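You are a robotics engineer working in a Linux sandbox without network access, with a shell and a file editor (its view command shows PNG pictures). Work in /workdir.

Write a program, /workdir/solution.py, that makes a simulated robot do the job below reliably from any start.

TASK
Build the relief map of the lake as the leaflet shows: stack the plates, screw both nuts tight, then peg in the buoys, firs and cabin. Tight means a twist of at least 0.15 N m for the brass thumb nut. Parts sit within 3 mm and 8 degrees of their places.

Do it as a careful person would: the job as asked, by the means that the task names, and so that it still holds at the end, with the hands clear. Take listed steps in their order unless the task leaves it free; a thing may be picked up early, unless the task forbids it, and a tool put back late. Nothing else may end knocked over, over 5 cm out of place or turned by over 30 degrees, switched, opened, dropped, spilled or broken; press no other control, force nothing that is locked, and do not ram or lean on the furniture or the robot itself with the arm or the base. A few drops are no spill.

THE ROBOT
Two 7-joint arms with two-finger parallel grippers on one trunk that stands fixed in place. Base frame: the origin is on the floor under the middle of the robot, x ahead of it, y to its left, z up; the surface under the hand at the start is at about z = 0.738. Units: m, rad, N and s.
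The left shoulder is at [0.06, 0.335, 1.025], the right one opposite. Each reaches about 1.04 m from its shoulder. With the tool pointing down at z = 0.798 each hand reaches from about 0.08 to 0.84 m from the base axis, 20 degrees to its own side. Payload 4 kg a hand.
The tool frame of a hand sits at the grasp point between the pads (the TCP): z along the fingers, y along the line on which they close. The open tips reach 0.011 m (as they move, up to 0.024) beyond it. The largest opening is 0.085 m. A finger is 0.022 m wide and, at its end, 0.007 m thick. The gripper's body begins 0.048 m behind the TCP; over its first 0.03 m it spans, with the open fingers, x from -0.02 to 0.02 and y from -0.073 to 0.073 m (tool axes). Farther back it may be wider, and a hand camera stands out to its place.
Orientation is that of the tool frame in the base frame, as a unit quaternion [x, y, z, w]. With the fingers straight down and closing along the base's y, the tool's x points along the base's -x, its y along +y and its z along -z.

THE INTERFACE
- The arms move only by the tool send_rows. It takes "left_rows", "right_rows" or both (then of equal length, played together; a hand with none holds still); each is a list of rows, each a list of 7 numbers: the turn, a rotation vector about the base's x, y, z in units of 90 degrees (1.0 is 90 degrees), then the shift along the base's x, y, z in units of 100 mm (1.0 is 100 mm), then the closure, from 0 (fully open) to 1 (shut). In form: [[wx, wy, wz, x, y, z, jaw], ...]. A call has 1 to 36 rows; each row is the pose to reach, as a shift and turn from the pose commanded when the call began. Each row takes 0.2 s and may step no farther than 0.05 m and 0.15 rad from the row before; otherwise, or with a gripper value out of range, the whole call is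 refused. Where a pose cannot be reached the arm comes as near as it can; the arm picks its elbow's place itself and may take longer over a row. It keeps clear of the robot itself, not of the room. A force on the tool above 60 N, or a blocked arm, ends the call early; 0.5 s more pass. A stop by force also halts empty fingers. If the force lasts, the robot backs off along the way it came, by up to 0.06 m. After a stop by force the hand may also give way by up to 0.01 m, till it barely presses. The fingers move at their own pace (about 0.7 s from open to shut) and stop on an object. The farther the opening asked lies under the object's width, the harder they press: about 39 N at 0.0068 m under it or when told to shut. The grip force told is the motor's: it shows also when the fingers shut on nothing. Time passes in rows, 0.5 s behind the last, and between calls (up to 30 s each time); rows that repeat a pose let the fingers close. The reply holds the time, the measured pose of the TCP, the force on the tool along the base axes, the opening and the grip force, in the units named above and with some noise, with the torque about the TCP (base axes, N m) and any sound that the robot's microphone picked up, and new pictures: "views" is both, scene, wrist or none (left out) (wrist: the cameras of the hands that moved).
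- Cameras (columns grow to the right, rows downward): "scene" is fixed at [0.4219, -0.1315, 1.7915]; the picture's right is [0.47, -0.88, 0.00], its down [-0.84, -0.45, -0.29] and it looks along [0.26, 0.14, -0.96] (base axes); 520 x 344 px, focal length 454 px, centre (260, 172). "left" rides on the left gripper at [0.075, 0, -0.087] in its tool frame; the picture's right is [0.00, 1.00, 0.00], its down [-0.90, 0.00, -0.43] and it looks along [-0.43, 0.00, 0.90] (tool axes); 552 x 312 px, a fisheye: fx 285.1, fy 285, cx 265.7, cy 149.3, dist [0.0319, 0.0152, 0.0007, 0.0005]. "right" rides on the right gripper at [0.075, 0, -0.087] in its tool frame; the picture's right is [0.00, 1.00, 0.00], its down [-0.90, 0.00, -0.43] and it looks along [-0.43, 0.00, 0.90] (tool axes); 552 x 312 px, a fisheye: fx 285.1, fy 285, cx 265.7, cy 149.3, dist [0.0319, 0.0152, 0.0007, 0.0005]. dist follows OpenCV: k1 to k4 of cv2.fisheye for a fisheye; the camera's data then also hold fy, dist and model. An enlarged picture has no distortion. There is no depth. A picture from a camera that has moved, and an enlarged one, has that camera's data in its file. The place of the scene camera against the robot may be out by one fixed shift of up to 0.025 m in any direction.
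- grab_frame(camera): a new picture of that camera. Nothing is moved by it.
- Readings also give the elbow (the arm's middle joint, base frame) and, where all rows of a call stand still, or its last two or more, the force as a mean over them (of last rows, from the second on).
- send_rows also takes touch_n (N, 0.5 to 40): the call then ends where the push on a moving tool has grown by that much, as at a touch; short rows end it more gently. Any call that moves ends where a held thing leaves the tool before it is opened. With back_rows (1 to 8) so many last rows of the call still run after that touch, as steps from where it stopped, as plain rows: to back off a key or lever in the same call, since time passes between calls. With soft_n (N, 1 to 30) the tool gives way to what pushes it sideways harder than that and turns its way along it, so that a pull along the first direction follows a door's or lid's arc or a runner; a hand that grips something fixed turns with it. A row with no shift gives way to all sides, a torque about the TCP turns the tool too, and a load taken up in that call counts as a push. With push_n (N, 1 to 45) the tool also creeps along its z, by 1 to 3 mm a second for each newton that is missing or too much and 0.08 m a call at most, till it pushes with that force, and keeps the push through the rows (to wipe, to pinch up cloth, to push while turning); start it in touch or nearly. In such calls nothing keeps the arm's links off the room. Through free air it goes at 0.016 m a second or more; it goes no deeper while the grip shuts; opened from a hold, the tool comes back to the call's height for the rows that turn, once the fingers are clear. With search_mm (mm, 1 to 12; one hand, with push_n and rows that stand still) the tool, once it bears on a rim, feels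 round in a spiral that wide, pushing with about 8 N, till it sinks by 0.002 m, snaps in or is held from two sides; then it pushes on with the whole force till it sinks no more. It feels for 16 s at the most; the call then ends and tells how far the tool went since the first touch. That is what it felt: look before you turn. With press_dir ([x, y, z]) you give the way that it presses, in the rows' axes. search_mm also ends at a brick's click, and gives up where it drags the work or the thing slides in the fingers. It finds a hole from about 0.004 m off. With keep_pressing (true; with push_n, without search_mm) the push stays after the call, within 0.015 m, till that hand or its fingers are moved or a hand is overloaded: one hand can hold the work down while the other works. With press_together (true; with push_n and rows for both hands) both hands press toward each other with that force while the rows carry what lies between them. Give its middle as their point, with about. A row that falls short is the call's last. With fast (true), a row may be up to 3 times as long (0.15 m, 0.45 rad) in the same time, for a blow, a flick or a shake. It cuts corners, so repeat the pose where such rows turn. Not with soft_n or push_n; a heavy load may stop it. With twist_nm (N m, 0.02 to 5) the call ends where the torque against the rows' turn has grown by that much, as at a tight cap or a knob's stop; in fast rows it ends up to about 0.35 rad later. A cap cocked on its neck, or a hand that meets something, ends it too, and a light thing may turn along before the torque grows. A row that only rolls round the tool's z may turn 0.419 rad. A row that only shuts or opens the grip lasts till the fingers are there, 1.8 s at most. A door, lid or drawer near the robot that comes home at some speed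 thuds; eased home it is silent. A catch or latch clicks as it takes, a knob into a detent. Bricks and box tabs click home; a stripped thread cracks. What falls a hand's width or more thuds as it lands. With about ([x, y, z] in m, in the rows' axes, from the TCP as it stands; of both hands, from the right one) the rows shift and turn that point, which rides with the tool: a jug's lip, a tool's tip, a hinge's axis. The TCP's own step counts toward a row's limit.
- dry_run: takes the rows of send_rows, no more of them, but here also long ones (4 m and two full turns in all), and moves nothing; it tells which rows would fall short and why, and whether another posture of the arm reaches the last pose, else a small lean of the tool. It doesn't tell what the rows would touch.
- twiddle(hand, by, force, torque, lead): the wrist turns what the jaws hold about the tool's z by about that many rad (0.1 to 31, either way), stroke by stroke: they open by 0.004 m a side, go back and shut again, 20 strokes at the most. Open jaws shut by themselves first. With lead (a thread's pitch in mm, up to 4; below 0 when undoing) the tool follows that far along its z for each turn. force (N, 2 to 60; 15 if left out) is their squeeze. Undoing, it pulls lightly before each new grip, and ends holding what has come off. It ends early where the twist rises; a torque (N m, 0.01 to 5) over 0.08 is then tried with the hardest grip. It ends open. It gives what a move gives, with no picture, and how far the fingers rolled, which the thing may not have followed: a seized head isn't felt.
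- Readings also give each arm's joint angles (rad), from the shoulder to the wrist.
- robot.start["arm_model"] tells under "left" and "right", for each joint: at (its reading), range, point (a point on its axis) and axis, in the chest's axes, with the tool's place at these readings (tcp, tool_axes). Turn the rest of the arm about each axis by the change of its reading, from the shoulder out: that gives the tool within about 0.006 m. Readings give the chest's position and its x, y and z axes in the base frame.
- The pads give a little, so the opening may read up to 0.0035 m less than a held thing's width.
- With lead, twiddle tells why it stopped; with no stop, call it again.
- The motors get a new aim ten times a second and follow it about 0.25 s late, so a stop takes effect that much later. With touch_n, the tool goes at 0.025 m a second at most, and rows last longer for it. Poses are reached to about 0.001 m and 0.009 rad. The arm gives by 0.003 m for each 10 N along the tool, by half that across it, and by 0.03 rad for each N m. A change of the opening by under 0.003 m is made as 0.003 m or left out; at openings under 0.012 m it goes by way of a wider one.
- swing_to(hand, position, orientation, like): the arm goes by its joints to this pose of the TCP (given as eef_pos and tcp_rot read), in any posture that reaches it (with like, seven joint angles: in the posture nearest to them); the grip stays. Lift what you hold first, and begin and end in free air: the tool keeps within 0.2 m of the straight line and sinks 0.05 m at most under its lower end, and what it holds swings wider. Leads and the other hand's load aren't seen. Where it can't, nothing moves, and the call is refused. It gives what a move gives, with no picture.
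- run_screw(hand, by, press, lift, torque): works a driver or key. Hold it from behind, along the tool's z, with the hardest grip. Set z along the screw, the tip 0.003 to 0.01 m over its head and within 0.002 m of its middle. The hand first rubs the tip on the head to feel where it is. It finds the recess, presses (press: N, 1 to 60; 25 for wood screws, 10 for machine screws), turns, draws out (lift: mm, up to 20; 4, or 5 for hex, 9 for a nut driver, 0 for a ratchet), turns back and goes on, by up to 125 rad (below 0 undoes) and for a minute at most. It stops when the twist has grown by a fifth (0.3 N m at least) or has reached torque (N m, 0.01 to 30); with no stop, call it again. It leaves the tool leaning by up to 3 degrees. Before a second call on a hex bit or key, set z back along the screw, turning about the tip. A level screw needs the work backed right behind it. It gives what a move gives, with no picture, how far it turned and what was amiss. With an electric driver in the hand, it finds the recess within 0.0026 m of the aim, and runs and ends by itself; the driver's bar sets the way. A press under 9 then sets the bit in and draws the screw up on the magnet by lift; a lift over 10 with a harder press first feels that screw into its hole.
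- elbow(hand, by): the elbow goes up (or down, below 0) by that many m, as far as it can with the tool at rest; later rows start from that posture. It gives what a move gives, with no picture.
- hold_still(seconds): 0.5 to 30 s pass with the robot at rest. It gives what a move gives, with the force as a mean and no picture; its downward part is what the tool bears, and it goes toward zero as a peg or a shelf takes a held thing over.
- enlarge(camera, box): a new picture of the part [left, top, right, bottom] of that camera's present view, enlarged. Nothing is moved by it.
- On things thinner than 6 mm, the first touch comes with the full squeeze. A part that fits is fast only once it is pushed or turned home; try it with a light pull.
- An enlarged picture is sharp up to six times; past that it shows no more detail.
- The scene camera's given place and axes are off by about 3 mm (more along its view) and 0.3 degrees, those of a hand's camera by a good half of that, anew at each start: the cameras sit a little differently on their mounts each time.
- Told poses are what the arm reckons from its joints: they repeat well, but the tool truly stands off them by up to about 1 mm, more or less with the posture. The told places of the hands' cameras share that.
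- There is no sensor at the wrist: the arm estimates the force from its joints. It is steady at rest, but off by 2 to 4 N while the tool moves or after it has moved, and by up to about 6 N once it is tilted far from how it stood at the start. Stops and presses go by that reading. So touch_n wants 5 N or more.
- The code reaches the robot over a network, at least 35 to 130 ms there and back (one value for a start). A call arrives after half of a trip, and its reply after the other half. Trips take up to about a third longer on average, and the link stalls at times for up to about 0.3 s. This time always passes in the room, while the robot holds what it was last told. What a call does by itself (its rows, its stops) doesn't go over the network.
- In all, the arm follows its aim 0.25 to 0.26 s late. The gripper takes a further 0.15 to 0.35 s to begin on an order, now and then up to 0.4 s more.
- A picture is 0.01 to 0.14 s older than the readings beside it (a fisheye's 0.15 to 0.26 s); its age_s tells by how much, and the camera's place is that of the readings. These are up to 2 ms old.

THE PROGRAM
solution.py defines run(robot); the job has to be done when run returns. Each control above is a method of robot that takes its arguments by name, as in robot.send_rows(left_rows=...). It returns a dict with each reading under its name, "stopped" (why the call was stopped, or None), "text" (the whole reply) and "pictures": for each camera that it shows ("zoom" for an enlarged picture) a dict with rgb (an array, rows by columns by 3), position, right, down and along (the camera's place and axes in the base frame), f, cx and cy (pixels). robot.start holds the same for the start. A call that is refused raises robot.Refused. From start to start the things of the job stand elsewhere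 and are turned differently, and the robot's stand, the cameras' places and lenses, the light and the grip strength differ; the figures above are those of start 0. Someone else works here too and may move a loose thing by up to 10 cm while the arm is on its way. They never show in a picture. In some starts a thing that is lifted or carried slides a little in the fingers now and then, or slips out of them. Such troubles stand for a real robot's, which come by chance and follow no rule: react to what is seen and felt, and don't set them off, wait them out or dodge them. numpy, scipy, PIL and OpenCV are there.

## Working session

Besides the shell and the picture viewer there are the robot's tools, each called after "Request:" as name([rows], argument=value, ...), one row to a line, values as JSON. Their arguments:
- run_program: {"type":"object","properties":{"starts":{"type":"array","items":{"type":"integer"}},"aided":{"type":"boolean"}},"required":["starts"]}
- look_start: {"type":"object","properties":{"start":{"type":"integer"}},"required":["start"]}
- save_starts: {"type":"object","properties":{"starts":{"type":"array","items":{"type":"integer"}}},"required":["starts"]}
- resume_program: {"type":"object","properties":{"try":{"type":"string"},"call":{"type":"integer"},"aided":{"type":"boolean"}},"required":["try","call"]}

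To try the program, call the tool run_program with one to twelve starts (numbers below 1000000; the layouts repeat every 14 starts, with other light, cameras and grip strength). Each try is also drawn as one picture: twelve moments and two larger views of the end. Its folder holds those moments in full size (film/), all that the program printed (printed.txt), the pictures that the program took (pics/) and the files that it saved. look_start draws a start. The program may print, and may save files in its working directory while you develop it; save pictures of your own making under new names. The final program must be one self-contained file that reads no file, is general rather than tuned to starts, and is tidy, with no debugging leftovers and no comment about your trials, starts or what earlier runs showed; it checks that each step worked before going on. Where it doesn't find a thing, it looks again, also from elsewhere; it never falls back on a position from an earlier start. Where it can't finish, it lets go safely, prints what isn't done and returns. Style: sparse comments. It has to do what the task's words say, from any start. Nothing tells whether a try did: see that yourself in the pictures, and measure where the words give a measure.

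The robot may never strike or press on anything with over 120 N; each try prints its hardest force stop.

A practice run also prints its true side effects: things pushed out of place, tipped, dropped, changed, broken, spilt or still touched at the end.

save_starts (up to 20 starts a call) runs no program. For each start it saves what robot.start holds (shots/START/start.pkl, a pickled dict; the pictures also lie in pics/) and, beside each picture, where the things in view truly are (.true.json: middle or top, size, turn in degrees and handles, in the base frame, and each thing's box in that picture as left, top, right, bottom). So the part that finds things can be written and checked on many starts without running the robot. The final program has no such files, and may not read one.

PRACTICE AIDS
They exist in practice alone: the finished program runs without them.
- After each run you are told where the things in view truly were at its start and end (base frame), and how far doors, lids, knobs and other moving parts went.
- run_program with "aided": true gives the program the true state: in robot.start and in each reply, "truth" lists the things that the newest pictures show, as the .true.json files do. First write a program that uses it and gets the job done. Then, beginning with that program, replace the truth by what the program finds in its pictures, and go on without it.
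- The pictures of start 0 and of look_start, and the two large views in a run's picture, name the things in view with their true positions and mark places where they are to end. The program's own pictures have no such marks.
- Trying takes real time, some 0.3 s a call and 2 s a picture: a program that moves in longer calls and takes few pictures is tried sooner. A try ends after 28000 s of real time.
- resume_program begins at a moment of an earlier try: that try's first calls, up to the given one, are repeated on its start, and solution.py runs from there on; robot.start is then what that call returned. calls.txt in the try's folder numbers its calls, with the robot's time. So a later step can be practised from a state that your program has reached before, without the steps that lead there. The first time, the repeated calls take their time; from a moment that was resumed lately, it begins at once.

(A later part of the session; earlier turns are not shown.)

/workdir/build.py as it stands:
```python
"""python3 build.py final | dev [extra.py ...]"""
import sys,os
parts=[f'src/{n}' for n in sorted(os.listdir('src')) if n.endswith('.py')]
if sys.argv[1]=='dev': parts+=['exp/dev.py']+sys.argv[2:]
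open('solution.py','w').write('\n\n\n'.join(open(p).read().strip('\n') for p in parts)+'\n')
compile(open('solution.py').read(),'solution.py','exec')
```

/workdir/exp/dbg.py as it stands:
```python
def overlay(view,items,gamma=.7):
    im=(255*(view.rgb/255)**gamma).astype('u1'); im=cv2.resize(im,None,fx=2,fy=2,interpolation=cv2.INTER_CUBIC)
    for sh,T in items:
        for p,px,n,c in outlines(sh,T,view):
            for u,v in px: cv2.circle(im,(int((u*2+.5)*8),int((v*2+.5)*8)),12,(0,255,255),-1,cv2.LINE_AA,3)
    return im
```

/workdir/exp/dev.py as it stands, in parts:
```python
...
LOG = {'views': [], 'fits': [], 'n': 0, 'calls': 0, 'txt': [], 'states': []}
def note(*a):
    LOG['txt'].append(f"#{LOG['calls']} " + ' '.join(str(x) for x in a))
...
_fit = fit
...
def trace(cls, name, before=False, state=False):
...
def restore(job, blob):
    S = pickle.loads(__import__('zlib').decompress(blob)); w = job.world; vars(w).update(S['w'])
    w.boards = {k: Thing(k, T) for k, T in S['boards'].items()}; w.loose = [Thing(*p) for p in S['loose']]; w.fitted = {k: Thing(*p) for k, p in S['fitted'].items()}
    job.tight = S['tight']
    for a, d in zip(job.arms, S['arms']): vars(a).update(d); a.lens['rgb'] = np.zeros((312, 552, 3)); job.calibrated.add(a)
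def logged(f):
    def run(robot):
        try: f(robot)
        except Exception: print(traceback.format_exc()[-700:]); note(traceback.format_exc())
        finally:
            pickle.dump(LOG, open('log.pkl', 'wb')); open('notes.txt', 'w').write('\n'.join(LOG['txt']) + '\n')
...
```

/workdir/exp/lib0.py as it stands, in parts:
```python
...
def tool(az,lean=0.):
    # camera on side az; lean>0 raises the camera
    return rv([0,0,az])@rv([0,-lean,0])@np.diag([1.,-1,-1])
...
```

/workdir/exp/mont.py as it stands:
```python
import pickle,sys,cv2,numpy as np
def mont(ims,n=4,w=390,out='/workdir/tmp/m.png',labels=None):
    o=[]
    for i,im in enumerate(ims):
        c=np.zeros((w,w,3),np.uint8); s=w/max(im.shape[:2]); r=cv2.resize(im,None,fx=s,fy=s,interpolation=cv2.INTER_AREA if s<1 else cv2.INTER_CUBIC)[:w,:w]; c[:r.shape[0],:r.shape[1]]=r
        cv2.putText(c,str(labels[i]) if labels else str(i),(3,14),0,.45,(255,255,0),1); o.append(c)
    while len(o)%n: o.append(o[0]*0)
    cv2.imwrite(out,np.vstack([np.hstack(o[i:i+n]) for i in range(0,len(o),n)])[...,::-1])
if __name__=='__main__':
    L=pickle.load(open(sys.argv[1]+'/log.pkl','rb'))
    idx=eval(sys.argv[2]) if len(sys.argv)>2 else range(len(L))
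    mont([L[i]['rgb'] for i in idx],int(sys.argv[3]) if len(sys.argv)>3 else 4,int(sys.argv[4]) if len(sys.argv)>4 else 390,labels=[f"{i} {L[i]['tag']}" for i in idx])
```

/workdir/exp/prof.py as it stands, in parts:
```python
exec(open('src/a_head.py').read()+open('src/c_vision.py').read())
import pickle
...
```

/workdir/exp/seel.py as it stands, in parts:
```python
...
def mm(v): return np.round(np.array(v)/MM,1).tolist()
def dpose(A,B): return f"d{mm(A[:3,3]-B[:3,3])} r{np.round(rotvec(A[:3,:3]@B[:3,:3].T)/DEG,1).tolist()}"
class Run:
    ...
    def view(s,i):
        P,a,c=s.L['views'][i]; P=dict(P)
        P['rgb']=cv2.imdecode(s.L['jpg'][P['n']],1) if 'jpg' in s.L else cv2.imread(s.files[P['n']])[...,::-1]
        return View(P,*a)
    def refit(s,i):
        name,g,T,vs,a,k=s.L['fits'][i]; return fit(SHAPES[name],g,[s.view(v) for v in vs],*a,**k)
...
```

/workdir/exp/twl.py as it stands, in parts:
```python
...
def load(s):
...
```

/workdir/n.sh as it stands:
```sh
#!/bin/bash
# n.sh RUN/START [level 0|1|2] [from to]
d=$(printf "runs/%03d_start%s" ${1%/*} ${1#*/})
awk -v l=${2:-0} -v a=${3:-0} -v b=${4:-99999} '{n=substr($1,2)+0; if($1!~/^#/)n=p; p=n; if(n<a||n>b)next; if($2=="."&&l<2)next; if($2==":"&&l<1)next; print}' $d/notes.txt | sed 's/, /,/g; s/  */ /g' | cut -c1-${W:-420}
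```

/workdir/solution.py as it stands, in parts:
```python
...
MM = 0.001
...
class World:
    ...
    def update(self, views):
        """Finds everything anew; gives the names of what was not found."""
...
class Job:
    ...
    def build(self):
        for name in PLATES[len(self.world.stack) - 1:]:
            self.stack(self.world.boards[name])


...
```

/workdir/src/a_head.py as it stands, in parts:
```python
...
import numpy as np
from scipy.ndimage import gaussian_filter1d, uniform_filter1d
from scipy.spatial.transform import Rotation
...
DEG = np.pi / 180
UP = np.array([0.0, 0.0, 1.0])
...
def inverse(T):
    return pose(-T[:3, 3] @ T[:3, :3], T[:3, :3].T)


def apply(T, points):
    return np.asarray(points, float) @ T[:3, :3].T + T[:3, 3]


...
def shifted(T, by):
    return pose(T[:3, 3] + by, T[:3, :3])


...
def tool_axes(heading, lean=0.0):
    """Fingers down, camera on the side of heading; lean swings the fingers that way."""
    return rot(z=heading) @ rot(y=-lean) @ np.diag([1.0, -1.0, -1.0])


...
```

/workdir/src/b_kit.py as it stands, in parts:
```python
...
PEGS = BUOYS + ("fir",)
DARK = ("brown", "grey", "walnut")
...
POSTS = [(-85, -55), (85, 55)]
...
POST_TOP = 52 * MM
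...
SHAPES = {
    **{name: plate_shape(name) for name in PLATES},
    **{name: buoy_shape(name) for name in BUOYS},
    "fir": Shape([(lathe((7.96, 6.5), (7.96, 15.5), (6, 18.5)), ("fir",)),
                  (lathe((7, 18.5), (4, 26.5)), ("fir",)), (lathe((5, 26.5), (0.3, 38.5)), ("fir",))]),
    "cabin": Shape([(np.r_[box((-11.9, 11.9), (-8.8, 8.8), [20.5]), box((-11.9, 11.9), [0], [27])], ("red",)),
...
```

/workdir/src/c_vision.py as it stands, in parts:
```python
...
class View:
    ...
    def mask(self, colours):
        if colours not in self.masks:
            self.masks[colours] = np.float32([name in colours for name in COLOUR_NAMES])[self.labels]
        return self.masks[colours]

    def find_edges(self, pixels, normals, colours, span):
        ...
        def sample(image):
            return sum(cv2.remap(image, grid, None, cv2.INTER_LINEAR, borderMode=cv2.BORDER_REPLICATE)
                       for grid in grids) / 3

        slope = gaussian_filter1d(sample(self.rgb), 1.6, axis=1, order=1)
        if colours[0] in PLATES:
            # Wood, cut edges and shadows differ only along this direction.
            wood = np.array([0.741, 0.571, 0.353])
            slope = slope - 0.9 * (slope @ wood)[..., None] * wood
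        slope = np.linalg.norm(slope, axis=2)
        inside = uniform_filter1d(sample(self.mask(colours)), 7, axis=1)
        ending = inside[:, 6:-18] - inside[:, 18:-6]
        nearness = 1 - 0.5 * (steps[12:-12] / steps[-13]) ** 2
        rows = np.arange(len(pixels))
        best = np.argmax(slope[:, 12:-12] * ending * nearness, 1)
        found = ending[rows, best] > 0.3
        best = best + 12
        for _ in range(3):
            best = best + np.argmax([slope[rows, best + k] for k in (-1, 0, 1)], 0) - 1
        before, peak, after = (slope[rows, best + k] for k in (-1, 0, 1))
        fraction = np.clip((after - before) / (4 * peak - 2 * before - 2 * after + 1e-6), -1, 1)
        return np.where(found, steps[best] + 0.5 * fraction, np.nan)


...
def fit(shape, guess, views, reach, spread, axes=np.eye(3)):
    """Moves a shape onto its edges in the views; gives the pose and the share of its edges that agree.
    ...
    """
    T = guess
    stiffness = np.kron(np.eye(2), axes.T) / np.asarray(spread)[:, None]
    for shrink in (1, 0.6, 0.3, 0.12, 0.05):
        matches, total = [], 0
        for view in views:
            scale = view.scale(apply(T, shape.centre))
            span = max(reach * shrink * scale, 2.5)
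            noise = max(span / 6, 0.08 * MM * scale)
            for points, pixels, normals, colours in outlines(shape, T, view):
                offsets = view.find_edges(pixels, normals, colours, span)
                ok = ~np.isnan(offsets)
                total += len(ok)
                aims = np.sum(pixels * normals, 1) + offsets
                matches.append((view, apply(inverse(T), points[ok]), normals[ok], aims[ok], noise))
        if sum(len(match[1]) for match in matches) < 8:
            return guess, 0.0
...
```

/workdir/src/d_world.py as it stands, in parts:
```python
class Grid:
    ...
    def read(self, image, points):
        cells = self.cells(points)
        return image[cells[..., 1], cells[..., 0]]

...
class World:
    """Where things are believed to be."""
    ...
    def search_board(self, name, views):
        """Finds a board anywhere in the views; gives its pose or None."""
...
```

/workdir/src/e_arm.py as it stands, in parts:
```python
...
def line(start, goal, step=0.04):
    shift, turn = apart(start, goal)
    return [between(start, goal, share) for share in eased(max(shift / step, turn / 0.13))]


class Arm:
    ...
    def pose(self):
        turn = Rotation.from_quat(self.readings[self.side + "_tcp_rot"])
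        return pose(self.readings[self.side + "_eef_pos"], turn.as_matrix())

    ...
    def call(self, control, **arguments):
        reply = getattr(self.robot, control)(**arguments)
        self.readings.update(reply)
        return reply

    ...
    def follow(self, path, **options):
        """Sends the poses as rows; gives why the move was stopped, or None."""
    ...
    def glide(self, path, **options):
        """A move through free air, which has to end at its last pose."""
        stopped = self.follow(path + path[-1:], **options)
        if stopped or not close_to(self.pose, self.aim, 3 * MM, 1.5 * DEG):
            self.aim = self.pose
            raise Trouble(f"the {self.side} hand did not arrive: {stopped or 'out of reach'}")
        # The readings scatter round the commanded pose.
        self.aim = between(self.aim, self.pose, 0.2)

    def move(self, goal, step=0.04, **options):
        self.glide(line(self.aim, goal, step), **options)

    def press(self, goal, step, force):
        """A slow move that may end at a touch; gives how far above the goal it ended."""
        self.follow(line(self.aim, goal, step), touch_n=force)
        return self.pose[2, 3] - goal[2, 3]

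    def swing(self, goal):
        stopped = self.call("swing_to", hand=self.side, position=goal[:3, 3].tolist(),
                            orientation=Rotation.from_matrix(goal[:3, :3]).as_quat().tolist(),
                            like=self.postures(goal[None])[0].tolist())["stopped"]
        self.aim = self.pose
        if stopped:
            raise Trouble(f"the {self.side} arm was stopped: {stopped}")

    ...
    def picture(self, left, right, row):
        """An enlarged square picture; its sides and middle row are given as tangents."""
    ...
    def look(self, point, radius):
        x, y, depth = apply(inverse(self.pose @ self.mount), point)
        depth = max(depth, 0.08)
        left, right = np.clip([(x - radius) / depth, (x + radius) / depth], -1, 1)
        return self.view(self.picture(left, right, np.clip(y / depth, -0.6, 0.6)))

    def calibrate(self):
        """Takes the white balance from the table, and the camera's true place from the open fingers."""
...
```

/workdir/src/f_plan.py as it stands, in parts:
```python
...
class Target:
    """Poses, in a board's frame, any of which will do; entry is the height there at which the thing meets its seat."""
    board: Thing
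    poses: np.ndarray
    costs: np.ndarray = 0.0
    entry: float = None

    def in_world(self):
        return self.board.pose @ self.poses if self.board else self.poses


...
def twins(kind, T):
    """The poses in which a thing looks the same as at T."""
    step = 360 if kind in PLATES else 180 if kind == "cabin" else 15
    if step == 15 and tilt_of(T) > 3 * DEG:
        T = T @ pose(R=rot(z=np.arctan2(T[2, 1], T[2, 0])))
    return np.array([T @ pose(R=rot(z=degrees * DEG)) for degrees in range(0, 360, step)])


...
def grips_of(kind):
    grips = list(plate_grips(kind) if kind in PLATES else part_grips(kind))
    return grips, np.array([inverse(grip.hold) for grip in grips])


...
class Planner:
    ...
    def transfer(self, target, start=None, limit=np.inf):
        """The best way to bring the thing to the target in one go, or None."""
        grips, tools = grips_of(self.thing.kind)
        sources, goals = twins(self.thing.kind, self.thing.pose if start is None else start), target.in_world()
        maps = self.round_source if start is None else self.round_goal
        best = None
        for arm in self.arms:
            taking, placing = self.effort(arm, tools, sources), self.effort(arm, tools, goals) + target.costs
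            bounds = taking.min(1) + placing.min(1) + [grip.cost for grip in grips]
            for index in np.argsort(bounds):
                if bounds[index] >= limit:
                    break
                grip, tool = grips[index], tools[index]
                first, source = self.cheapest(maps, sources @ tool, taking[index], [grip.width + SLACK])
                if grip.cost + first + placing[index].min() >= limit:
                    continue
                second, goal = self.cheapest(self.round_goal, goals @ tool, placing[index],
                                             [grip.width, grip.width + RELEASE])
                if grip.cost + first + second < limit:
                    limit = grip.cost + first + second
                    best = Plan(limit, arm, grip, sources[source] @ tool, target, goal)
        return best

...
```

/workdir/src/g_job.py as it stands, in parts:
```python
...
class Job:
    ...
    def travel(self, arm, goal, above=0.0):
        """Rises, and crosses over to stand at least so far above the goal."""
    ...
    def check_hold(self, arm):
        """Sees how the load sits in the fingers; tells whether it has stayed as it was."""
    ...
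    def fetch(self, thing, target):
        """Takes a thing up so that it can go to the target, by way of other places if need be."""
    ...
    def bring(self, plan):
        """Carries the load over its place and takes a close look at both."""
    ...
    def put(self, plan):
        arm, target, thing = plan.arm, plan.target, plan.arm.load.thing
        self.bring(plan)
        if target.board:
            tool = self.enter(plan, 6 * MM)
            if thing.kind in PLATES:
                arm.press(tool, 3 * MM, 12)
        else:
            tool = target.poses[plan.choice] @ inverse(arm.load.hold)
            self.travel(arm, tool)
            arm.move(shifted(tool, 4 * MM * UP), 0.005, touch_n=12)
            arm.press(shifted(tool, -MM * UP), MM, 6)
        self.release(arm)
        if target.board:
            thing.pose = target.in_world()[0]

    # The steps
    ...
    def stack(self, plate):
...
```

View /workdir/tmp/m.png

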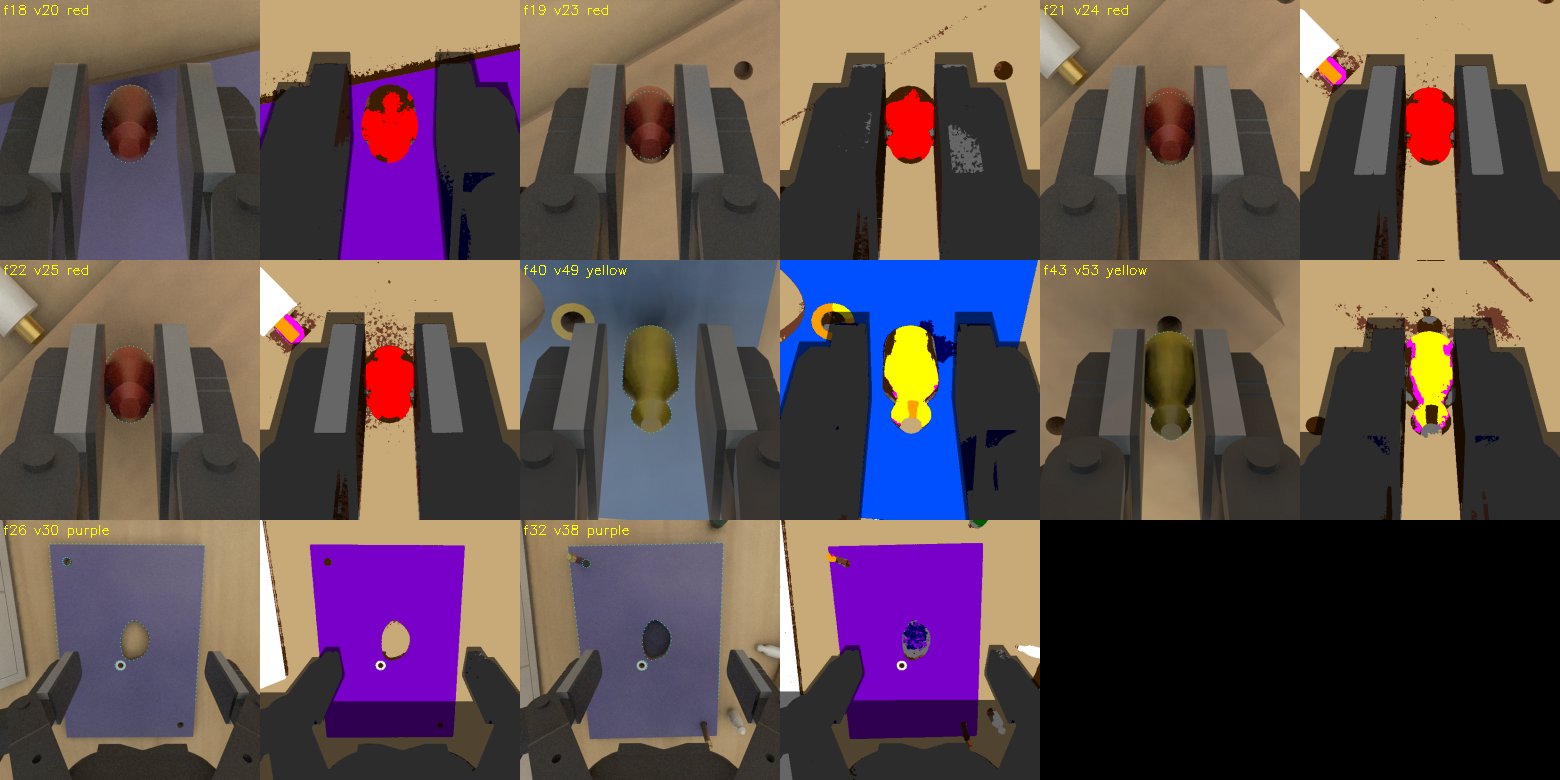

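```bash
cd /workdir && python3 - <<'E'
p='src/c_vision.py'; s=open(p).read()
s=s.replace('''        inside = uniform_filter1d(sample(self.mask(colours)), 7, axis=1)
        ending = inside[:, 6:-18] - inside[:, 18:-6]
''','''        inside = outside = uniform_filter1d(sample(self.mask(colours)), 7, axis=1)
        if colours[0] in PEGS + ("brass",):
            # A round part loses its colour towards its rim.
            inside = np.maximum(inside, 0.8 * maximum_filter1d(inside, 2 * int(self.f * 0.014) + 1, axis=1,
                                                               origin=int(self.f * 0.014)))
            inside = np.maximum(inside, 0.6 * uniform_filter1d(sample(self.mask(DARK + ("knurl",))), 7, axis=1))
        ending = inside[:, 6:-18] - outside[:, 18:-6]
''')
s=s.replace("        return np.where(found, steps","        return np.where(found & (peak > 0.8), steps")
open(p,'w').write(s)
p='src/a_head.py'; s=open(p).read()
s=s.replace("gaussian_filter1d, uniform","gaussian_filter1d, maximum_filter1d, uniform")
open(p,'w').write(s)
E
cat > tmp/t.py <<'E'
import sys; sys.path.insert(0,'exp'); exec(open('exp/seel.py').read())
r=Run('9/0')
for i in (18,19,21,22,23,24,25,34,35,37,38,40,41,43):
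    T,q=r.refit(i); v=r.view(r.L['fits'][i][3][0]); H=inverse(v.tool)@T; print(i,round(q,2),mm(H[:3,3]),np.round(H[:3,2]/DEG,1)[:2])
for i in (26,32,20,36,29):
    name,g,T,vs,a,k=r.L['fits'][i]
    for w in (vs[:1],vs[1:],vs):
        T2,q=fit(SHAPES[name],g,[r.view(v) for v in w],*a); print(i,w,dpose(T2,g),round(q,2),mm(r.view(w[0]).eye))
E
python3 tmp/t.py; ./n.sh 9/0 2 52 55 | grep rows; ./n.sh 9/0 2 74 78 | grep rows
```

```text
18 1.0 [-8.4, -0.7, 34.3] [20.   0.2]
19 1.0 [-8.3, -0.1, 34.2] [20.2  0.7]
21 1.0 [-8.4, -0.2, 34.2] [20.2  0.6]
22 1.0 [-8.4, -0.1, 34.2] [20.6  0.5]
23 1.0 [-8.5, -0.1, 34.1] [20.6  0.4]
24 1.0 [-8.5, -0.1, 34.1] [20.6  0.5]
25 1.0 [-8.4, -0.2, 34.2] [20.5  0.5]
34 0.94 [0.6, -0.2, 32.4] [0.9 0. ]
35 0.97 [0.5, 0.0, 32.4] [ 1.3 -0.1]
37 0.97 [0.5, 0.0, 32.4] [ 1.3 -0.1]
38 0.95 [0.5, 0.1, 32.4] [ 1.3 -0.1]
40 0.83 [0.1, -0.4, 33.7] [2.4 0.1]
41 0.82 [0.0, -0.1, 33.9] [2.1 0.4]
43 0.87 [0.0, -0.1, 33.9] [2.  0.4]
26 [29] d[1.1, -0.0, 0.2] r[0.2, -0.3, 0.1] 1.0 [688.7, 208.5, 930.5]
26 [30] d[0.4, 0.4, -0.7] r[0.1, -0.2, 0.1] 1.0 [748.7, 205.5, 916.9]
26 [29, 30] d[0.9, 0.0, 0.6] r[0.2, -0.1, 0.1] 0.74 [688.7, 208.5, 930.5]
32 [37] d[-0.9, -0.5, -1.5] r[-0.2, -0.1, 0.1] 0.97 [663.9, -40.0, 933.4]
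32 [38] d[-0.3, -0.3, 0.3] r[-0.1, -0.1, 0.1] 0.95 [724.7, -40.6, 933.3]
32 [37, 38] d[-0.8, -0.3, -0.2] r[-0.3, -1.2, 0.2] 0.75 [663.9, -40.0, 933.4]
20 [21] d[0.2, -0.4, -0.8] r[-0.0, -0.0, -0.2] 1.0 [548.6, -102.4, 944.6]
20 [22] d[-0.3, -0.9, -0.3] r[0.0, -0.0, -0.0] 0.6 [591.3, -59.6, 944.1]
20 [21, 22] d[0.2, -0.5, -0.7] r[-0.0, 0.0, -0.2] 0.89 [548.6, -102.4, 944.6]
36 [42] d[0.5, -0.3, 0.8] r[0.0, 0.0, -0.1] 0.79 [609.8, 108.2, 924.7]
36 [43] d[0.7, 0.0, -1.2] r[0.1, 0.0, -0.2] 0.88 [568.0, 151.1, 923.3]
36 [42, 43] d[0.7, 0.0, -1.1] r[0.1, 0.0, -0.2] 0.62 [609.8, 108.2, 924.7]
29 [32] d[0.0, 0.0, 0.0] r[0.0, 0.0, 0.0] 0.0 [667.0, -40.2, 937.6]
29 [33] d[-1.2, -1.1, -4.4] r[0.0, -0.0, 0.2] 0.25 [726.8, -39.8, 936.5]
29 [32, 33] d[-1.2, -1.0, -4.4] r[-0.0, 0.0, 0.2] 0.13 [667.0, -40.2, 937.6]
#52 . l rows14 t 96.7 [691.3,258.1,826.9] F [-1.3,0.6,1.8] T [-0.07,-0.26,-0.12] w 84.8 0.0 
#54 . l rows6 t 98.6 [751.3,254.8,813.6] F [-0.7,0.3,0.9] T [-0.22,-0.14,0.03] w 84.8 0.1 
#74 . l rows9 t 130.5 [695.4,8.9,829.9] F [0.1,-0.1,1.0] T [-0.02,0.03,-0.09] w 55.6 0.0 
#75 . l rows5 t 132.2 [665.4,9.6,829.9] F [0.1,1.4,1.3] T [-0.26,0.08,-0.11] w 85.3 0.1 
#77 . l rows6 t 134.1 [725.6,8.7,829.7] F [-0.8,0.0,0.7] T [-0.05,-0.09,-0.04] w 85.3 0.0 
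```

```bash
cd /workdir && cat > exp/p3.py <<'E'
@logged
def run(robot):
    rd=dict(robot.start); a=Arm(robot,'left',rd); W=World(.737)
    C=pose([.56,.3,1.07],tool_axes(0,10*DEG)); a.swing(C); a.move(C); a.calibrate()
    P=W.search_board('purple',[a.view(a.picture(-.5,.5,-.4))])
    C=pose(P[:3,3]+[-.04,0,.085],tool_axes(-90*DEG,15*DEG)); a.move(C)
    def m(tag,r=.13):
        v=a.look(P[:3,3],r); T,q=_fit(SHAPES['purple'],P,[v],.004,[.003]*3+[.05]*3); note(tag,dpose(T,P),round(q,2),'tool',mm(v.tool[:3,3]-C[:3,3]))
    m('first'); m('again'); m('zoom',.1); robot.hold_still(seconds=2); m('wait')
    for d in ([.06,0,0],[-.06,0,0],[0,.06,0],[0,-.06,0],[0,0,.04],[0,0,-.02],[.06,0,0],[-.06,0,0]):
        a.move(shifted(C,d)); m(f' at {d}'); a.move(C); m('back'); robot.hold_still(seconds=1); m('wait')
E
python3 build.py dev exp/p3.py
```

```text
(no output)
```

Request:
run_program(starts=[0])

```text
start 0: the program ran to its end; ended at 67 s after 58 calls; force stops 0; side effects: none; picture: runs/010_start0/film.png
truly, at the start (base frame, m): purple contour plate middle [0.766, 0.263, 0.741], turned -93.0 degrees; blue contour plate middle [0.593, -0.233, 0.741], turned -89.0 degrees; teal contour plate middle [0.529, 0.28, 0.741], turned -78.0 degrees; green contour plate middle [0.766, -0.238, 0.741], turned -91.0 degrees; red buoy peg middle [0.827, 0.2, 0.763], turned 18.0 degrees; red buoy peg middle [0.534, -0.228, 0.763], turned 159.0 degrees; yellow buoy peg middle [0.741, -0.25, 0.755], turned -12.0 degrees; yellow buoy peg middle [0.587, -0.306, 0.763], turned 55.0 degrees; white buoy peg middle [0.646, 0.104, 0.755], turned 138.0 degrees; white buoy peg middle [0.608, 0.026, 0.743], turned -106.0 degrees; little fir middle [0.57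, 0.324, 0.765], turned -88.0 degrees; little fir middle [0.499, -0.107, 0.757], turned -160.0 degrees; little fir middle [0.674, -0.106, 0.757], turned -1.0 degrees; little cabin middle [0.459, -0.152, 0.751], turned 30.0 degrees; brass thumb nut middle [0.712, -0.397, 0.744], turned -166.0 degrees; brass thumb nut middle [0.642, -0.39, 0.744], turned 160.0 degrees
truly, at the end (base frame, m): purple contour plate middle [0.766, 0.263, 0.741], turned -93.0 degrees; blue contour plate middle [0.593, -0.233, 0.741], turned -89.0 degrees; teal contour plate middle [0.529, 0.28, 0.741], turned -78.0 degrees; green contour plate middle [0.766, -0.238, 0.741], turned -91.0 degrees; red buoy peg middle [0.827, 0.2, 0.763], turned 18.0 degrees; red buoy peg middle [0.534, -0.228, 0.763], turned 159.0 degrees; yellow buoy peg middle [0.741, -0.25, 0.755], turned -12.0 degrees; yellow buoy peg middle [0.587, -0.306, 0.763], turned 55.0 degrees; white buoy peg middle [0.646, 0.104, 0.755], turned 138.0 degrees; white buoy peg middle [0.608, 0.026, 0.743], turned -106.0 degrees; little fir middle [0.57, 0.324, 0.765], turned -88.0 degrees; little fir middle [0.499, -0.107, 0.757], turned -160.0 degrees; little fir middle [0.674, -0.106, 0.757], turned -1.0 degrees; little cabin middle [0.459, -0.152, 0.751], turned 30.0 degrees; brass thumb nut middle [0.712, -0.397, 0.744], turned -166.0 degrees; brass thumb nut middle [0.642, -0.39, 0.744], turned 160.0 degrees
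```

```bash
cd /workdir && ./n.sh 10/0 0
```

```text
#6 first d[0.7,0.2,0.7] r[0.0,-0.4,0.1] 0.98 tool [-0.6,-0.6,0.4]
#7 again d[0.7,-0.1,0.6] r[0.0,-0.3,0.0] 0.98 tool [-0.6,-0.6,0.6]
#8 zoom d[0.7,-0.1,0.5] r[-0.0,-0.4,0.0] 0.97 tool [-0.6,-0.6,0.7]
#9 wait d[0.7,-0.1,0.5] r[0.0,-0.3,0.0] 0.98 tool [-0.6,-0.6,0.6]
#11 at [0.06,0,0] d[0.6,0.0,0.7] r[0.0,-0.3,0.0] 0.98 tool [59.7,-0.5,0.6]
#13 back d[0.4,-0.2,0.0] r[0.1,-0.2,0.0] 0.98 tool [0.2,0.2,0.6]
#14 wait d[0.8,0.3,0.3] r[0.0,-0.4,0.0] 0.98 tool [-0.5,-0.1,0.4]
#16 at [-0.06,0,0] d[0.7,-0.0,0.1] r[0.0,-0.2,0.0] 0.98 tool [-60.2,0.1,0.4]
#18 back d[0.9,0.4,0.7] r[-0.0,-0.4,0.0] 0.98 tool [-0.4,-0.6,0.4]
#19 wait d[0.8,0.2,0.4] r[0.0,-0.3,0.0] 0.98 tool [-0.3,-0.6,0.6]
#21 at [0,0.06,0] d[0.4,0.0,0.2] r[0.0,-0.3,0.0] 0.99 tool [-0.1,60.3,-0.1]
#23 back d[0.6,0.2,0.3] r[-0.1,-0.3,0.0] 0.98 tool [-0.4,-0.7,0.0]
#24 wait d[0.6,0.0,0.3] r[0.0,-0.4,0.0] 0.98 tool [-0.4,-0.5,-0.1]
#26 at [0,-0.06,0] d[0.7,-0.0,0.3] r[-0.1,-0.4,0.0] 0.98 tool [-0.1,-59.6,0.5]
#28 back d[0.6,0.1,0.6] r[0.1,-0.3,0.0] 0.98 tool [-0.9,-0.1,0.6]
#29 wait d[0.5,0.1,0.5] r[0.0,-0.3,0.0] 0.98 tool [-0.9,-0.2,0.6]
#31 at [0,0,0.04] d[0.5,-0.0,-0.0] r[-0.0,-0.3,0.0] 0.98 tool [-0.0,0.0,40.3]
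#33 back d[0.5,0.2,0.7] r[0.0,-0.3,0.0] 0.98 tool [-0.4,-0.1,0.1]
#34 wait d[0.5,0.1,0.4] r[-0.0,-0.3,0.0] 0.98 tool [-0.3,-0.2,0.3]
#36 at [0,0,-0.02] d[0.9,0.2,0.7] r[0.0,-0.3,0.0] 0.98 tool [-0.1,-0.1,-20.0]
#38 back d[0.4,0.1,0.4] r[0.0,-0.3,-0.0] 0.98 tool [-0.5,0.1,0.5]
#39 wait d[0.5,0.0,0.4] r[0.0,-0.3,0.0] 0.98 tool [-0.5,0.1,0.2]
#41 at [0.06,0,0] d[0.7,-0.4,0.1] r[-0.4,-0.4,0.0] 0.98 tool [59.3,-0.5,-0.5]
#43 back d[0.9,-0.1,0.9] r[0.0,-0.3,-0.0] 0.98 tool [-0.2,-0.2,0.6]
#44 wait d[0.6,0.1,0.4] r[-0.0,-0.3,-0.0] 0.98 tool [-0.3,-0.2,0.2]
#46 at [-0.06,0,0] d[0.5,0.0,0.3] r[0.0,-0.3,0.0] 0.98 tool [-59.9,0.3,0.4]
#48 back d[0.9,0.3,1.0] r[0.0,-0.4,0.1] 0.98 tool [-0.6,0.4,0.5]
#49 wait d[0.8,0.1,0.6] r[-0.0,-0.3,0.0] 0.98 tool [-0.6,0.3,0.4]
```

```bash
cd /workdir && python3 - <<'E'
p='src/c_vision.py'; s=open(p).read()
s=s.replace("noise = max(span / 6, 0.08 * MM * scale)","noise = max(span / 6, (0.08 if len(views) == 1 else 0.2) * MM * scale)")
open(p,'w').write(s)
p='src/e_arm.py'; s=open(p).read()
s=s.replace("self.follow(path + path[-1:], **options)","self.follow(path + path[-1:] * 3, **options)")
s=s.replace("self.follow(line(self.aim, goal, step), touch_n=force)","self.follow(line(self.aim, goal, step) + [goal], touch_n=force)")
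open(p,'w').write(s)
E
cat > build.py <<'E'
"""python3 build.py final | dev [extra.py] | resume RUN/START STATE [extra.py defining go(job)]"""
import sys,os,pickle,base64
parts=[open(f'src/{n}').read() for n in sorted(os.listdir('src')) if n.endswith('.py')]
if sys.argv[1]!='final': parts.append(open('exp/dev.py').read())
if sys.argv[1]=='dev': parts+=[open(p).read() for p in sys.argv[2:]]
if sys.argv[1]=='resume':
    r,s=sys.argv[2].split('/'); c,blob=pickle.load(open('runs/%03d_start%s/log.pkl'%(int(r),s),'rb'))['states'][int(sys.argv[3])]
    print('try %03d_start%s'%(int(r),s),'call',c)
    parts.append(open(sys.argv[4]).read() if len(sys.argv)>4 else 'def go(job): job.run(False)')
    parts.append(f'''@logged
def run(robot):
    st=robot.hold_still(seconds=.5); st['pictures']={{h:robot.grab_frame(camera=h)['pictures'][h] for h in ('left','right')}}
    robot.start.update(st); LOG['calls']={c}+3
    job=Job(robot); restore(job,__import__('base64').b64decode({base64.b64encode(blob)!r})); go(job)''')
open('solution.py','w').write('\n\n\n'.join(p.strip('\n') for p in parts)+'\n')
compile(open('solution.py').read(),'solution.py','exec')
E
sed -i 's/traceback.format_exc()\[-700:\]/traceback.format_exc()[-150:]/; s/note(traceback.format_exc())/note(*[f"{f.name}:{f.lineno}" for f in traceback.extract_tb(sys.exc_info()[2])], repr(sys.exc_info()[1]))/' exp/dev.py; python3 build.py dev
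```

```text
(no output)
```

Request:
run_program(starts=[0,4,9])

```text
start 0: the program ran to its end; ended at 419 s after 218 calls; force stops 0; side effects: none; picture: runs/011_start0/film.png
truly, at the start (base frame, m): purple contour plate middle [0.766, 0.263, 0.741], turned -93.0 degrees; blue contour plate middle [0.593, -0.233, 0.741], turned -89.0 degrees; teal contour plate middle [0.529, 0.28, 0.741], turned -78.0 degrees; green contour plate middle [0.766, -0.238, 0.741], turned -91.0 degrees; red buoy peg middle [0.827, 0.2, 0.763], turned 18.0 degrees; red buoy peg middle [0.534, -0.228, 0.763], turned 159.0 degrees; yellow buoy peg middle [0.741, -0.25, 0.755], turned -12.0 degrees; yellow buoy peg middle [0.587, -0.306, 0.763], turned 55.0 degrees; white buoy peg middle [0.646, 0.104, 0.755], turned 138.0 degrees; white buoy peg middle [0.608, 0.026, 0.743], turned -106.0 degrees; little fir middle [0.57, 0.324, 0.765], turned -88.0 degrees; little fir middle [0.499, -0.107, 0.757], turned -160.0 degrees; little fir middle [0.674, -0.106, 0.757], turned -1.0 degrees; little cabin middle [0.459, -0.152, 0.751], turned 30.0 degrees; brass thumb nut middle [0.712, -0.397, 0.744], turned -166.0 degrees; brass thumb nut middle [0.642, -0.39, 0.744], turned 160.0 degrees
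truly, at the end (base frame, m): purple contour plate middle [0.74, 0.019, 0.755], turned -89.0 degrees; blue contour plate middle [0.74, 0.02, 0.763], turned -89.0 degrees; teal contour plate middle [0.74, 0.019, 0.771], turned -89.0 degrees; green contour plate middle [0.741, 0.018, 0.779], turned -89.0 degrees; red buoy peg middle [0.546, -0.056, 0.761], turned -18.0 degrees; red buoy peg middle [0.538, 0.077, 0.761], turned -174.0 degrees; yellow buoy peg middle [0.741, -0.25, 0.755], turned -12.0 degrees; yellow buoy peg middle [0.505, -0.045, 0.761], turned 87.0 degrees; white buoy peg middle [0.646, 0.104, 0.755], turned 138.0 degrees; white buoy peg middle [0.608, 0.026, 0.743], turned -106.0 degrees; little fir middle [0.568, 0.025, 0.763], turned -118.0 degrees; little fir middle [0.499, -0.107, 0.757], turned -160.0 degrees; little fir middle [0.674, -0.106, 0.757], turned -1.0 degrees; little cabin middle [0.459, -0.152, 0.751], turned 30.0 degrees; brass thumb nut middle [0.712, -0.397, 0.744], turned -166.0 degrees; brass thumb nut middle [0.642, -0.39, 0.744], turned 160.0 degrees
[]

start 4: the program ran to its end; ended at 120 s after 61 calls; force stops 0; side effects: none; picture: runs/011_start4/film.png
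truly, at the start (base frame, m): purple contour plate middle [0.734, 0.444, 0.738], turned -84.0 degrees; blue contour plate middle [0.473, -0.063, 0.738], turned -126.0 degrees; teal contour plate middle [0.505, 0.508, 0.738], turned -44.0 degrees; green contour plate middle [0.732, -0.077, 0.738], turned -81.0 degrees; red buoy peg middle [0.754, 0.373, 0.759], turned -109.0 degrees; red buoy peg middle [0.794, 0.394, 0.759], turned -23.0 degrees; yellow buoy peg middle [0.463, 0.453, 0.759], turned -94.0 degrees; yellow buoy peg middle [0.485, 0.139, 0.751], turned -176.0 degrees; white buoy peg middle [0.431, 0.079, 0.751], turned -151.0 degrees; white buoy peg middle [0.535, 0.418, 0.759], turned -172.0 degrees; little fir middle [0.458, -0.103, 0.761], turned -32.0 degrees; little fir middle [0.766, 0.074, 0.753], turned -93.0 degrees; little fir middle [0.655, -0.215, 0.753], turned -158.0 degrees; little cabin middle [0.425, 0.236, 0.747], turned 149.0 degrees; brass thumb nut middle [0.823, -0.227, 0.741], turned 133.0 degrees; brass thumb nut middle [0.754, -0.225, 0.741], turned 91.0 degrees
truly, at the end (base frame, m): purple contour plate middle [0.734, 0.444, 0.738], turned -84.0 degrees; blue contour plate middle [0.473, -0.063, 0.738], turned -126.0 degrees; teal contour plate middle [0.505, 0.508, 0.738], turned -44.0 degrees; green contour plate middle [0.732, -0.077, 0.738], turned -81.0 degrees; red buoy peg middle [0.549, 0.117, 0.758], turned -142.0 degrees; red buoy peg middle [0.641, 0.184, 0.74], turned -4.0 degrees; yellow buoy peg middle [0.463, 0.453, 0.759], turned -94.0 degrees; yellow buoy peg middle [0.485, 0.139, 0.751], turned -176.0 degrees; white buoy peg middle [0.431, 0.079, 0.751], turned -151.0 degrees; white buoy peg middle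 [0.535, 0.418, 0.759], turned -172.0 degrees; little fir middle [0.458, -0.103, 0.761], turned -32.0 degrees; little fir middle [0.655, -0.215, 0.753], turned -158.0 degrees; little cabin middle [0.425, 0.236, 0.747], turned 149.0 degrees; brass thumb nut middle [0.823, -0.227, 0.741], turned 133.0 degrees; brass thumb nut middle [0.754, -0.225, 0.741], turned 91.0 degrees; peg board middle [0.562, 0.203, 0.741], turned -85.0 degrees
[]
_path>.Trouble: the left hand did not arrive: stopped in row 11 (left hand): the held thing left the tool; the commanded pose is now the measured one

start 9: the program ran to its end; ended at 173 s after 87 calls; force stops 0; side effects: relief white4 is still touched; picture: runs/011_start9/film.png
truly, at the start (base frame, m): purple contour plate middle [0.75, 0.392, 0.735], turned -88.0 degrees; blue contour plate middle [0.568, -0.187, 0.735], turned -103.0 degrees; teal contour plate middle [0.479, 0.311, 0.735], turned -169.0 degrees; green contour plate middle [0.76, -0.122, 0.735], turned -88.0 degrees; red buoy peg middle [0.577, -0.138, 0.756], turned -105.0 degrees; red buoy peg middle [0.634, 0.049, 0.748], turned 172.0 degrees; yellow buoy peg middle [0.445, 0.149, 0.748], turned -25.0 degrees; yellow buoy peg middle [0.695, 0.297, 0.756], turned 14.0 degrees; white buoy peg middle [0.609, -0.187, 0.756], turned -79.0 degrees; white buoy peg middle [0.519, 0.378, 0.756], turned 157.0 degrees; little fir middle [0.538, 0.307, 0.758], turned 120.0 degrees; little fir middle [0.498, 0.175, 0.75], turned 20.0 degrees; little fir middle [0.753, -0.086, 0.75], turned 46.0 degrees; little cabin middle [0.56, -0.038, 0.744], turned 174.0 degrees; brass thumb nut middle [0.814, -0.258, 0.738], turned 122.0 degrees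; brass thumb nut middle [0.506, -0.348, 0.738], turned -33.0 degrees
truly, at the end (base frame, m): purple contour plate middle [0.735, 0.105, 0.749], turned -89.0 degrees; blue contour plate middle [0.568, -0.187, 0.735], turned -103.0 degrees; teal contour plate middle [0.479, 0.311, 0.735], turned -169.0 degrees; green contour plate middle [0.76, -0.122, 0.735], turned -88.0 degrees; red buoy peg middle [0.577, -0.138, 0.756], turned -105.0 degrees; red buoy peg middle [0.634, 0.049, 0.748], turned 172.0 degrees; yellow buoy peg middle [0.445, 0.149, 0.748], turned -25.0 degrees; yellow buoy peg middle [0.591, 0.019, 0.755], turned -19.0 degrees; white buoy peg middle [0.576, 0.045, 0.81], turned -65.0 degrees; white buoy peg middle [0.519, 0.378, 0.756], turned 157.0 degrees; little fir middle [0.538, 0.307, 0.758], turned 120.0 degrees; little fir middle [0.498, 0.175, 0.75], turned 20.0 degrees; little fir middle [0.753, -0.086, 0.75], turned 46.0 degrees; little cabin middle [0.56, -0.038, 0.744], turned 174.0 degrees; brass thumb nut middle [0.814, -0.258, 0.738], turned 122.0 degrees; brass thumb nut middle [0.506, -0.348, 0.738], turned -33.0 degrees
[]
.py", line 668, in refine_board
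    raise Trouble(f"the {top.kind} board is not where it was")
<run_path>.Trouble: the rack board is not where it was
```

```bash
cd /workdir; for s in 0 4 9; do ./n.sh 11/$s 0 | grep -v "refine_part\| plan \|CLEAR\|STACK\|world" | sed 's/press 0.00[0-9]* [0-9]* = /p/; s/ 0s$//' | awk '{printf "%s%s", ($2~/^p/?" "$2:"\n"$0), ""}'; done
```

```text
#24 survey = () 10s
#28 TAKE red@[826,200,747] [left c0.5 g0.4 w12 h-9 l20 -> rack [543,-53] h-45 l20] p-0.0001
#49 TAKE purple@[766,263,738] [left c1.9 g1.1 w54 h-93 l20 -> base [696,11] h-89 l20] p-0.0008 p0.0003
#77 TAKE red@[533,-228,745] [right c0.2 g0.2 w12 h17 l-0 -> rack [538,76] h45 l0] p0.0004
#98 TAKE yellow@[588,-306,747] [right c0.2 g0.2 w12 h-1 l-0 -> rack [505,-45] h30 l-0] p-0.0001
#120 TAKE blue@[592,-233,738] [left c1.9 g1.4 w71 h1 l20 -> base [740,84] h1 l20] p0.0003 p0.0005
#146 TAKE fir@[569,324,747] [left c0.7 g0.6 w16 h0 l-0 -> rack [568,25] h-30 l-0] p0.0000
#167 TAKE teal@[528,280,738] [left c1.8 g1.4 w48 h12 l10 -> base [746,96] h1 l10] p0.0004 p-0.0001
#195 TAKE green@[766,-238,739] [right c2.0 g1.3 w14 h89 l10 -> base [678,0] h91 l10] p-0.0006 p0.0006
#24 survey = () 10s
#28 TAKE red@[755,372,742] [left c0.3 g0.3 w12 h8 l5 -> rack [548,117] h-25 l5] p0.0055 p0.0004
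#55 TAKE red@[794,394,742] [left c0.3 g0.3 w12 h12 l10 -> rack [545,119] h-25 l10]
#61 TROUBLE the left hand did not arrive: stopped in row 11 (left hand): the held thing left the tool; the commanded pose is now the measured one
#61 run:1554 run:1473 build:1467 g:1528 stack:1456 g:1528 clear_away:1442 put:1425 bring:1387 look_twice:1284 travel:1233 glide:894 Trouble('the left hand did not arrive: stopped in row 11 (left hand): the held thing left the tool; the commanded pose is now the measured one')
#24 survey = () 11s
#28 TAKE yellow@[695,297,740] [left c0.3 g0.3 w12 h4 l5 -> rack [589,20] h-30 l5] p-0.0004
#49 TAKE purple@[750,392,731] [left c2.2 g1.4 w54 h-88 l15 -> base [691,94] h-90 l15] p0.0003 p0.0017
#77 TAKE white@[609,-187,739] [right c0.3 g0.3 w12 h16 l5 -> rack [590,18] h30 l5]
#87 TROUBLE the rack board is not where it was
#87 run:1554 run:1473 build:1467 g:1528 stack:1456 g:1528 clear_away:1442 put:1425 bring:1393 refine_board:668 Trouble('the rack board is not where it was')
```

```bash
cd /workdir && python3 - <<'E'
p='src/g_job.py'; s=open(p).read()
s=s.replace('''            thing.pose = target.in_world()[0]
''','''            thing.pose = shifted(target.in_world()[plan.choice], (target.poses[0] - target.poses[plan.choice])[2, 3] * UP)
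''')
open(p,'w').write(s)
p='src/f_plan.py'; s=open(p).read()
s=s.replace("    entry: float = None\n","    entry: float = None\n    turning: bool = False\n")
s=s.replace('''            bounds = taking.min(1)''','''            if target.turning:
                placing = maximum_filter1d(placing, 7, axis=1, mode="wrap")
            bounds = taking.min(1)''')
open(p,'w').write(s)
E
cat > exp/r1.py <<'E'
def mark(self): pass
Job.mark=mark; trace(Job,'mark',state=True)
def go(job):
    w=job.world; job.stack(w.boards['green']); base=w.boards['base']
    nut=min([p for p in w.loose if p.kind=='nut'],key=lambda p:p.pose[0,3])
    job.put(job.fetch(nut,Target(None,twins('nut',pose((.42,0.0,w.table))))))
    job.mark()
    t=Target(base,twins('nut',pose(np.r_[POSTS[0],44]*MM)),entry=POST_TOP,turning=True)
    g,tl=grips_of('nut'); keep=[i for i,x in enumerate(g) if x.hold[2,2]<-.9999 and abs(x.hold[0,3])<1e-4]
    old=globals()['grips_of']; globals()['grips_of']=lambda k:([g[i] for i in keep],tl[keep])
    plan=job.fetch(nut,t); a=plan.arm; job.bring(plan)
    tool=t.in_world()[plan.choice]@inverse(a.load.hold); note('seat',mm(tool[:3,3]),mm(a.load.hold[:3,3]))
    job.travel(a,tool,.025); a.move(shifted(tool,.012*UP),.005); job.check_hold(a); a.press(shifted(tool,.003*UP),.001,6); job.check_hold(a)
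    for i in range(4):
        r=a.call('twiddle',hand=a.side,by=31,lead=1.0,torque=.25); note(r['text'][:1500])
        a.look(apply(tool,[0,0,.02]),.03)
        if a.pose[2,3]<tool[2,3]+.001: break
E
./n.sh 11/0 1 | grep state | tail -1; python3 build.py resume 11/0 8 exp/r1.py
```

```text
#218 : state 8
try 011_start0 call 218
```

```bash
cd /workdir && sed -i "s/ job.stack(w.boards\['green'\]);//" exp/r1.py; python3 build.py resume 11/0 8 exp/r1.py
```

```text
try 011_start0 call 218
```

Request:
resume_program(try="011_start0", call=218)

```text
start 0: the program ran to its end; ended at 692 s after 50 calls; force stops 0; side effects: none; picture: runs/012_start0/film.png
truly, at the start (base frame, m): purple contour plate middle [0.766, 0.263, 0.741], turned -93.0 degrees; blue contour plate middle [0.593, -0.233, 0.741], turned -89.0 degrees; teal contour plate middle [0.529, 0.28, 0.741], turned -78.0 degrees; green contour plate middle [0.766, -0.238, 0.741], turned -91.0 degrees; red buoy peg middle [0.827, 0.2, 0.763], turned 18.0 degrees; red buoy peg middle [0.534, -0.228, 0.763], turned 159.0 degrees; yellow buoy peg middle [0.741, -0.25, 0.755], turned -12.0 degrees; yellow buoy peg middle [0.587, -0.306, 0.763], turned 55.0 degrees; white buoy peg middle [0.646, 0.104, 0.755], turned 138.0 degrees; white buoy peg middle [0.608, 0.026, 0.743], turned -106.0 degrees; little fir middle [0.57, 0.324, 0.765], turned -88.0 degrees; little fir middle [0.499, -0.107, 0.757], turned -160.0 degrees; little fir middle [0.674, -0.106, 0.757], turned -1.0 degrees; little cabin middle [0.459, -0.152, 0.751], turned 30.0 degrees; brass thumb nut middle [0.712, -0.397, 0.744], turned -166.0 degrees; brass thumb nut middle [0.642, -0.39, 0.744], turned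 160.0 degrees
truly, at the end (base frame, m): purple contour plate middle [0.74, 0.02, 0.755], turned -90.0 degrees; blue contour plate middle [0.741, 0.021, 0.763], turned -90.0 degrees; teal contour plate middle [0.74, 0.02, 0.771], turned -90.0 degrees; green contour plate middle [0.741, 0.019, 0.779], turned -90.0 degrees; red buoy peg middle [0.546, -0.056, 0.761], turned -18.0 degrees; red buoy peg middle [0.538, 0.077, 0.761], turned -174.0 degrees; yellow buoy peg middle [0.741, -0.25, 0.755], turned -12.0 degrees; yellow buoy peg middle [0.505, -0.045, 0.761], turned 87.0 degrees; white buoy peg middle [0.646, 0.104, 0.755], turned 138.0 degrees; white buoy peg middle [0.608, 0.026, 0.743], turned -106.0 degrees; little fir middle [0.568, 0.025, 0.763], turned -118.0 degrees; little fir middle [0.499, -0.107, 0.757], turned -160.0 degrees; little fir middle [0.674, -0.106, 0.757], turned -1.0 degrees; little cabin middle [0.459, -0.152, 0.751], turned 30.0 degrees; brass thumb nut middle [0.712, -0.397, 0.744], turned -166.0 degrees; brass thumb nut middle [0.686, 0.105, 0.79], turned 2.0 degrees
```

```bash
cd /workdir && ls runs | tail -2; n=$(grep -m1 seat runs/012*/notes.txt | cut -d' ' -f1 | tr -d '#'); ./n.sh 12/0 1 0 $n | grep -v "plan \|refine_part"; W=600 ./n.sh 12/0 2 $((n+1)) | grep "^#\|twiddle\|rolled\|stop"
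```

```text
011_start9
012_start0
#225 TAKE nut@[643,-390,740] [right c0.4 g0.4 w21 h-5 l-0 -> table [420,0] h45 l0]
#229 : fit 1 fit_near_hand nut [2] q0.92 d[-0.2,-0.2,0.1] r[0.0,0.8,-0.0]
#233 : fit 2 fit_near_hand nut [3] q1.00 d[0.5,0.4,-0.5] r[-0.3,0.3,0.0]
#236 press 0.0010 6 = 0.0013 0s
#238 mark = 0s
#238 : state 0
#244 TAKE nut@[419,-1,740] [left c0.5 g0.4 w21 h-46 l-0 -> base [686,102] h-14 l-0]
#248 : fit 4 fit_near_hand nut [6] q0.91 d[0.3,-0.0,-0.2] r[0.3,0.1,0.2]
#255 : fit 5 fit_near_hand nut [9] q1.00 d[0.1,-0.0,-0.1] r[-0.2,-0.6,0.0]
#255 : fit 6 fit_board green [7,8] q0.94 d[-0.8,0.7,-0.3] r[0.1,-0.2,0.0]
#255 : fit 7 fit_board posts [7,8] q0.75 d[0.3,-0.5,-0.0] r[-0.0,-0.0,0.0]
#255 seat [685.4,102.5,810.5] [0.4,0.0,25.8]
#256 . l rows8 t 493.8 [685.6,102.2,835.3] F [-0.8,-0.2,0.6] T [-0.1,-0.22,-0.2] w 20.8 38.8 
#257 . l rows9 t 496.2 [684.8,102.7,822.7] F [0.3,1.0,1.0] T [-0.35,-0.13,-0.01] w 20.8 39.3 
#258 : fit 8 fit_near_hand nut [10] q0.59 d[-0.1,-0.0,-0.0] r[0.2,0.9,0.0]
#259 . l rows14 {'touch_n': 6} t 499.9 [684.7,102.7,816.7] F [-1.4,0.5,5.9] T [-0.13,-0.35,-0.1] w 20.8 38.5 
#259 press 0.0010 6 = 0.0032 0s
#260 : fit 9 fit_near_hand nut [11] q0.53 d[-0.0,0.0,0.1] r[-0.1,-0.2,0.0]
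#261 . l twiddle {'by': 31,'lead': 1.0,'torque': 0.25} t 561.6 [685.9,103.9,814.9] F [-1.4,0.5,0.8] T [-0.17,-0.24,-0.09] w 31.3 0.0 
#261 . TEXT {'fingers rolled': 15.708,'strokes': 6}
#261 time: 561.6
fingers rolled: 15.708
#263 . l twiddle {'by': 31,'lead': 1.0,'torque': 0.25} t 633.9 [685.4,104.1,813.4] F [-0.7,-0.1,0.1] T [-0.12,-0.26,-0.05] w 31.5 0.0 
#263 . TEXT {'fingers rolled': 15.708,'strokes': 6}
#263 time: 633.9
fingers rolled: 15.708
#265 . l twiddle {'by': 31,'lead': 1.0,'torque': 0.25} t 680.3 [685.5,104.5,812.6] F [-1.3,0.4,-0.2] T [-0.26,-0.39,-0.18] w 31.5 0.1 the twist at the wrist rose to the torque asked for
#265 . TEXT {'fingers rolled': 3.944,'strokes': 5}
#265 time: 680.3
fingers rolled: 3.944
stopped: the twist at the wrist rose to the torque asked for
#267 . l twiddle {'by': 31,'lead': 1.0,'torque': 0.25} t 691.8 [685.6,104.5,812.7] F [-0.5,0.0,0.0] T [-0.17,-0.14,-0.09] w 31.5 0.0 the twist at the wrist rose to the torque asked for
#267 . TEXT {'fingers rolled': 0.017,'strokes': 2}
#267 time: 691.8
fingers rolled: 0.017
stopped: the twist at the wrist rose to the torque asked for
```

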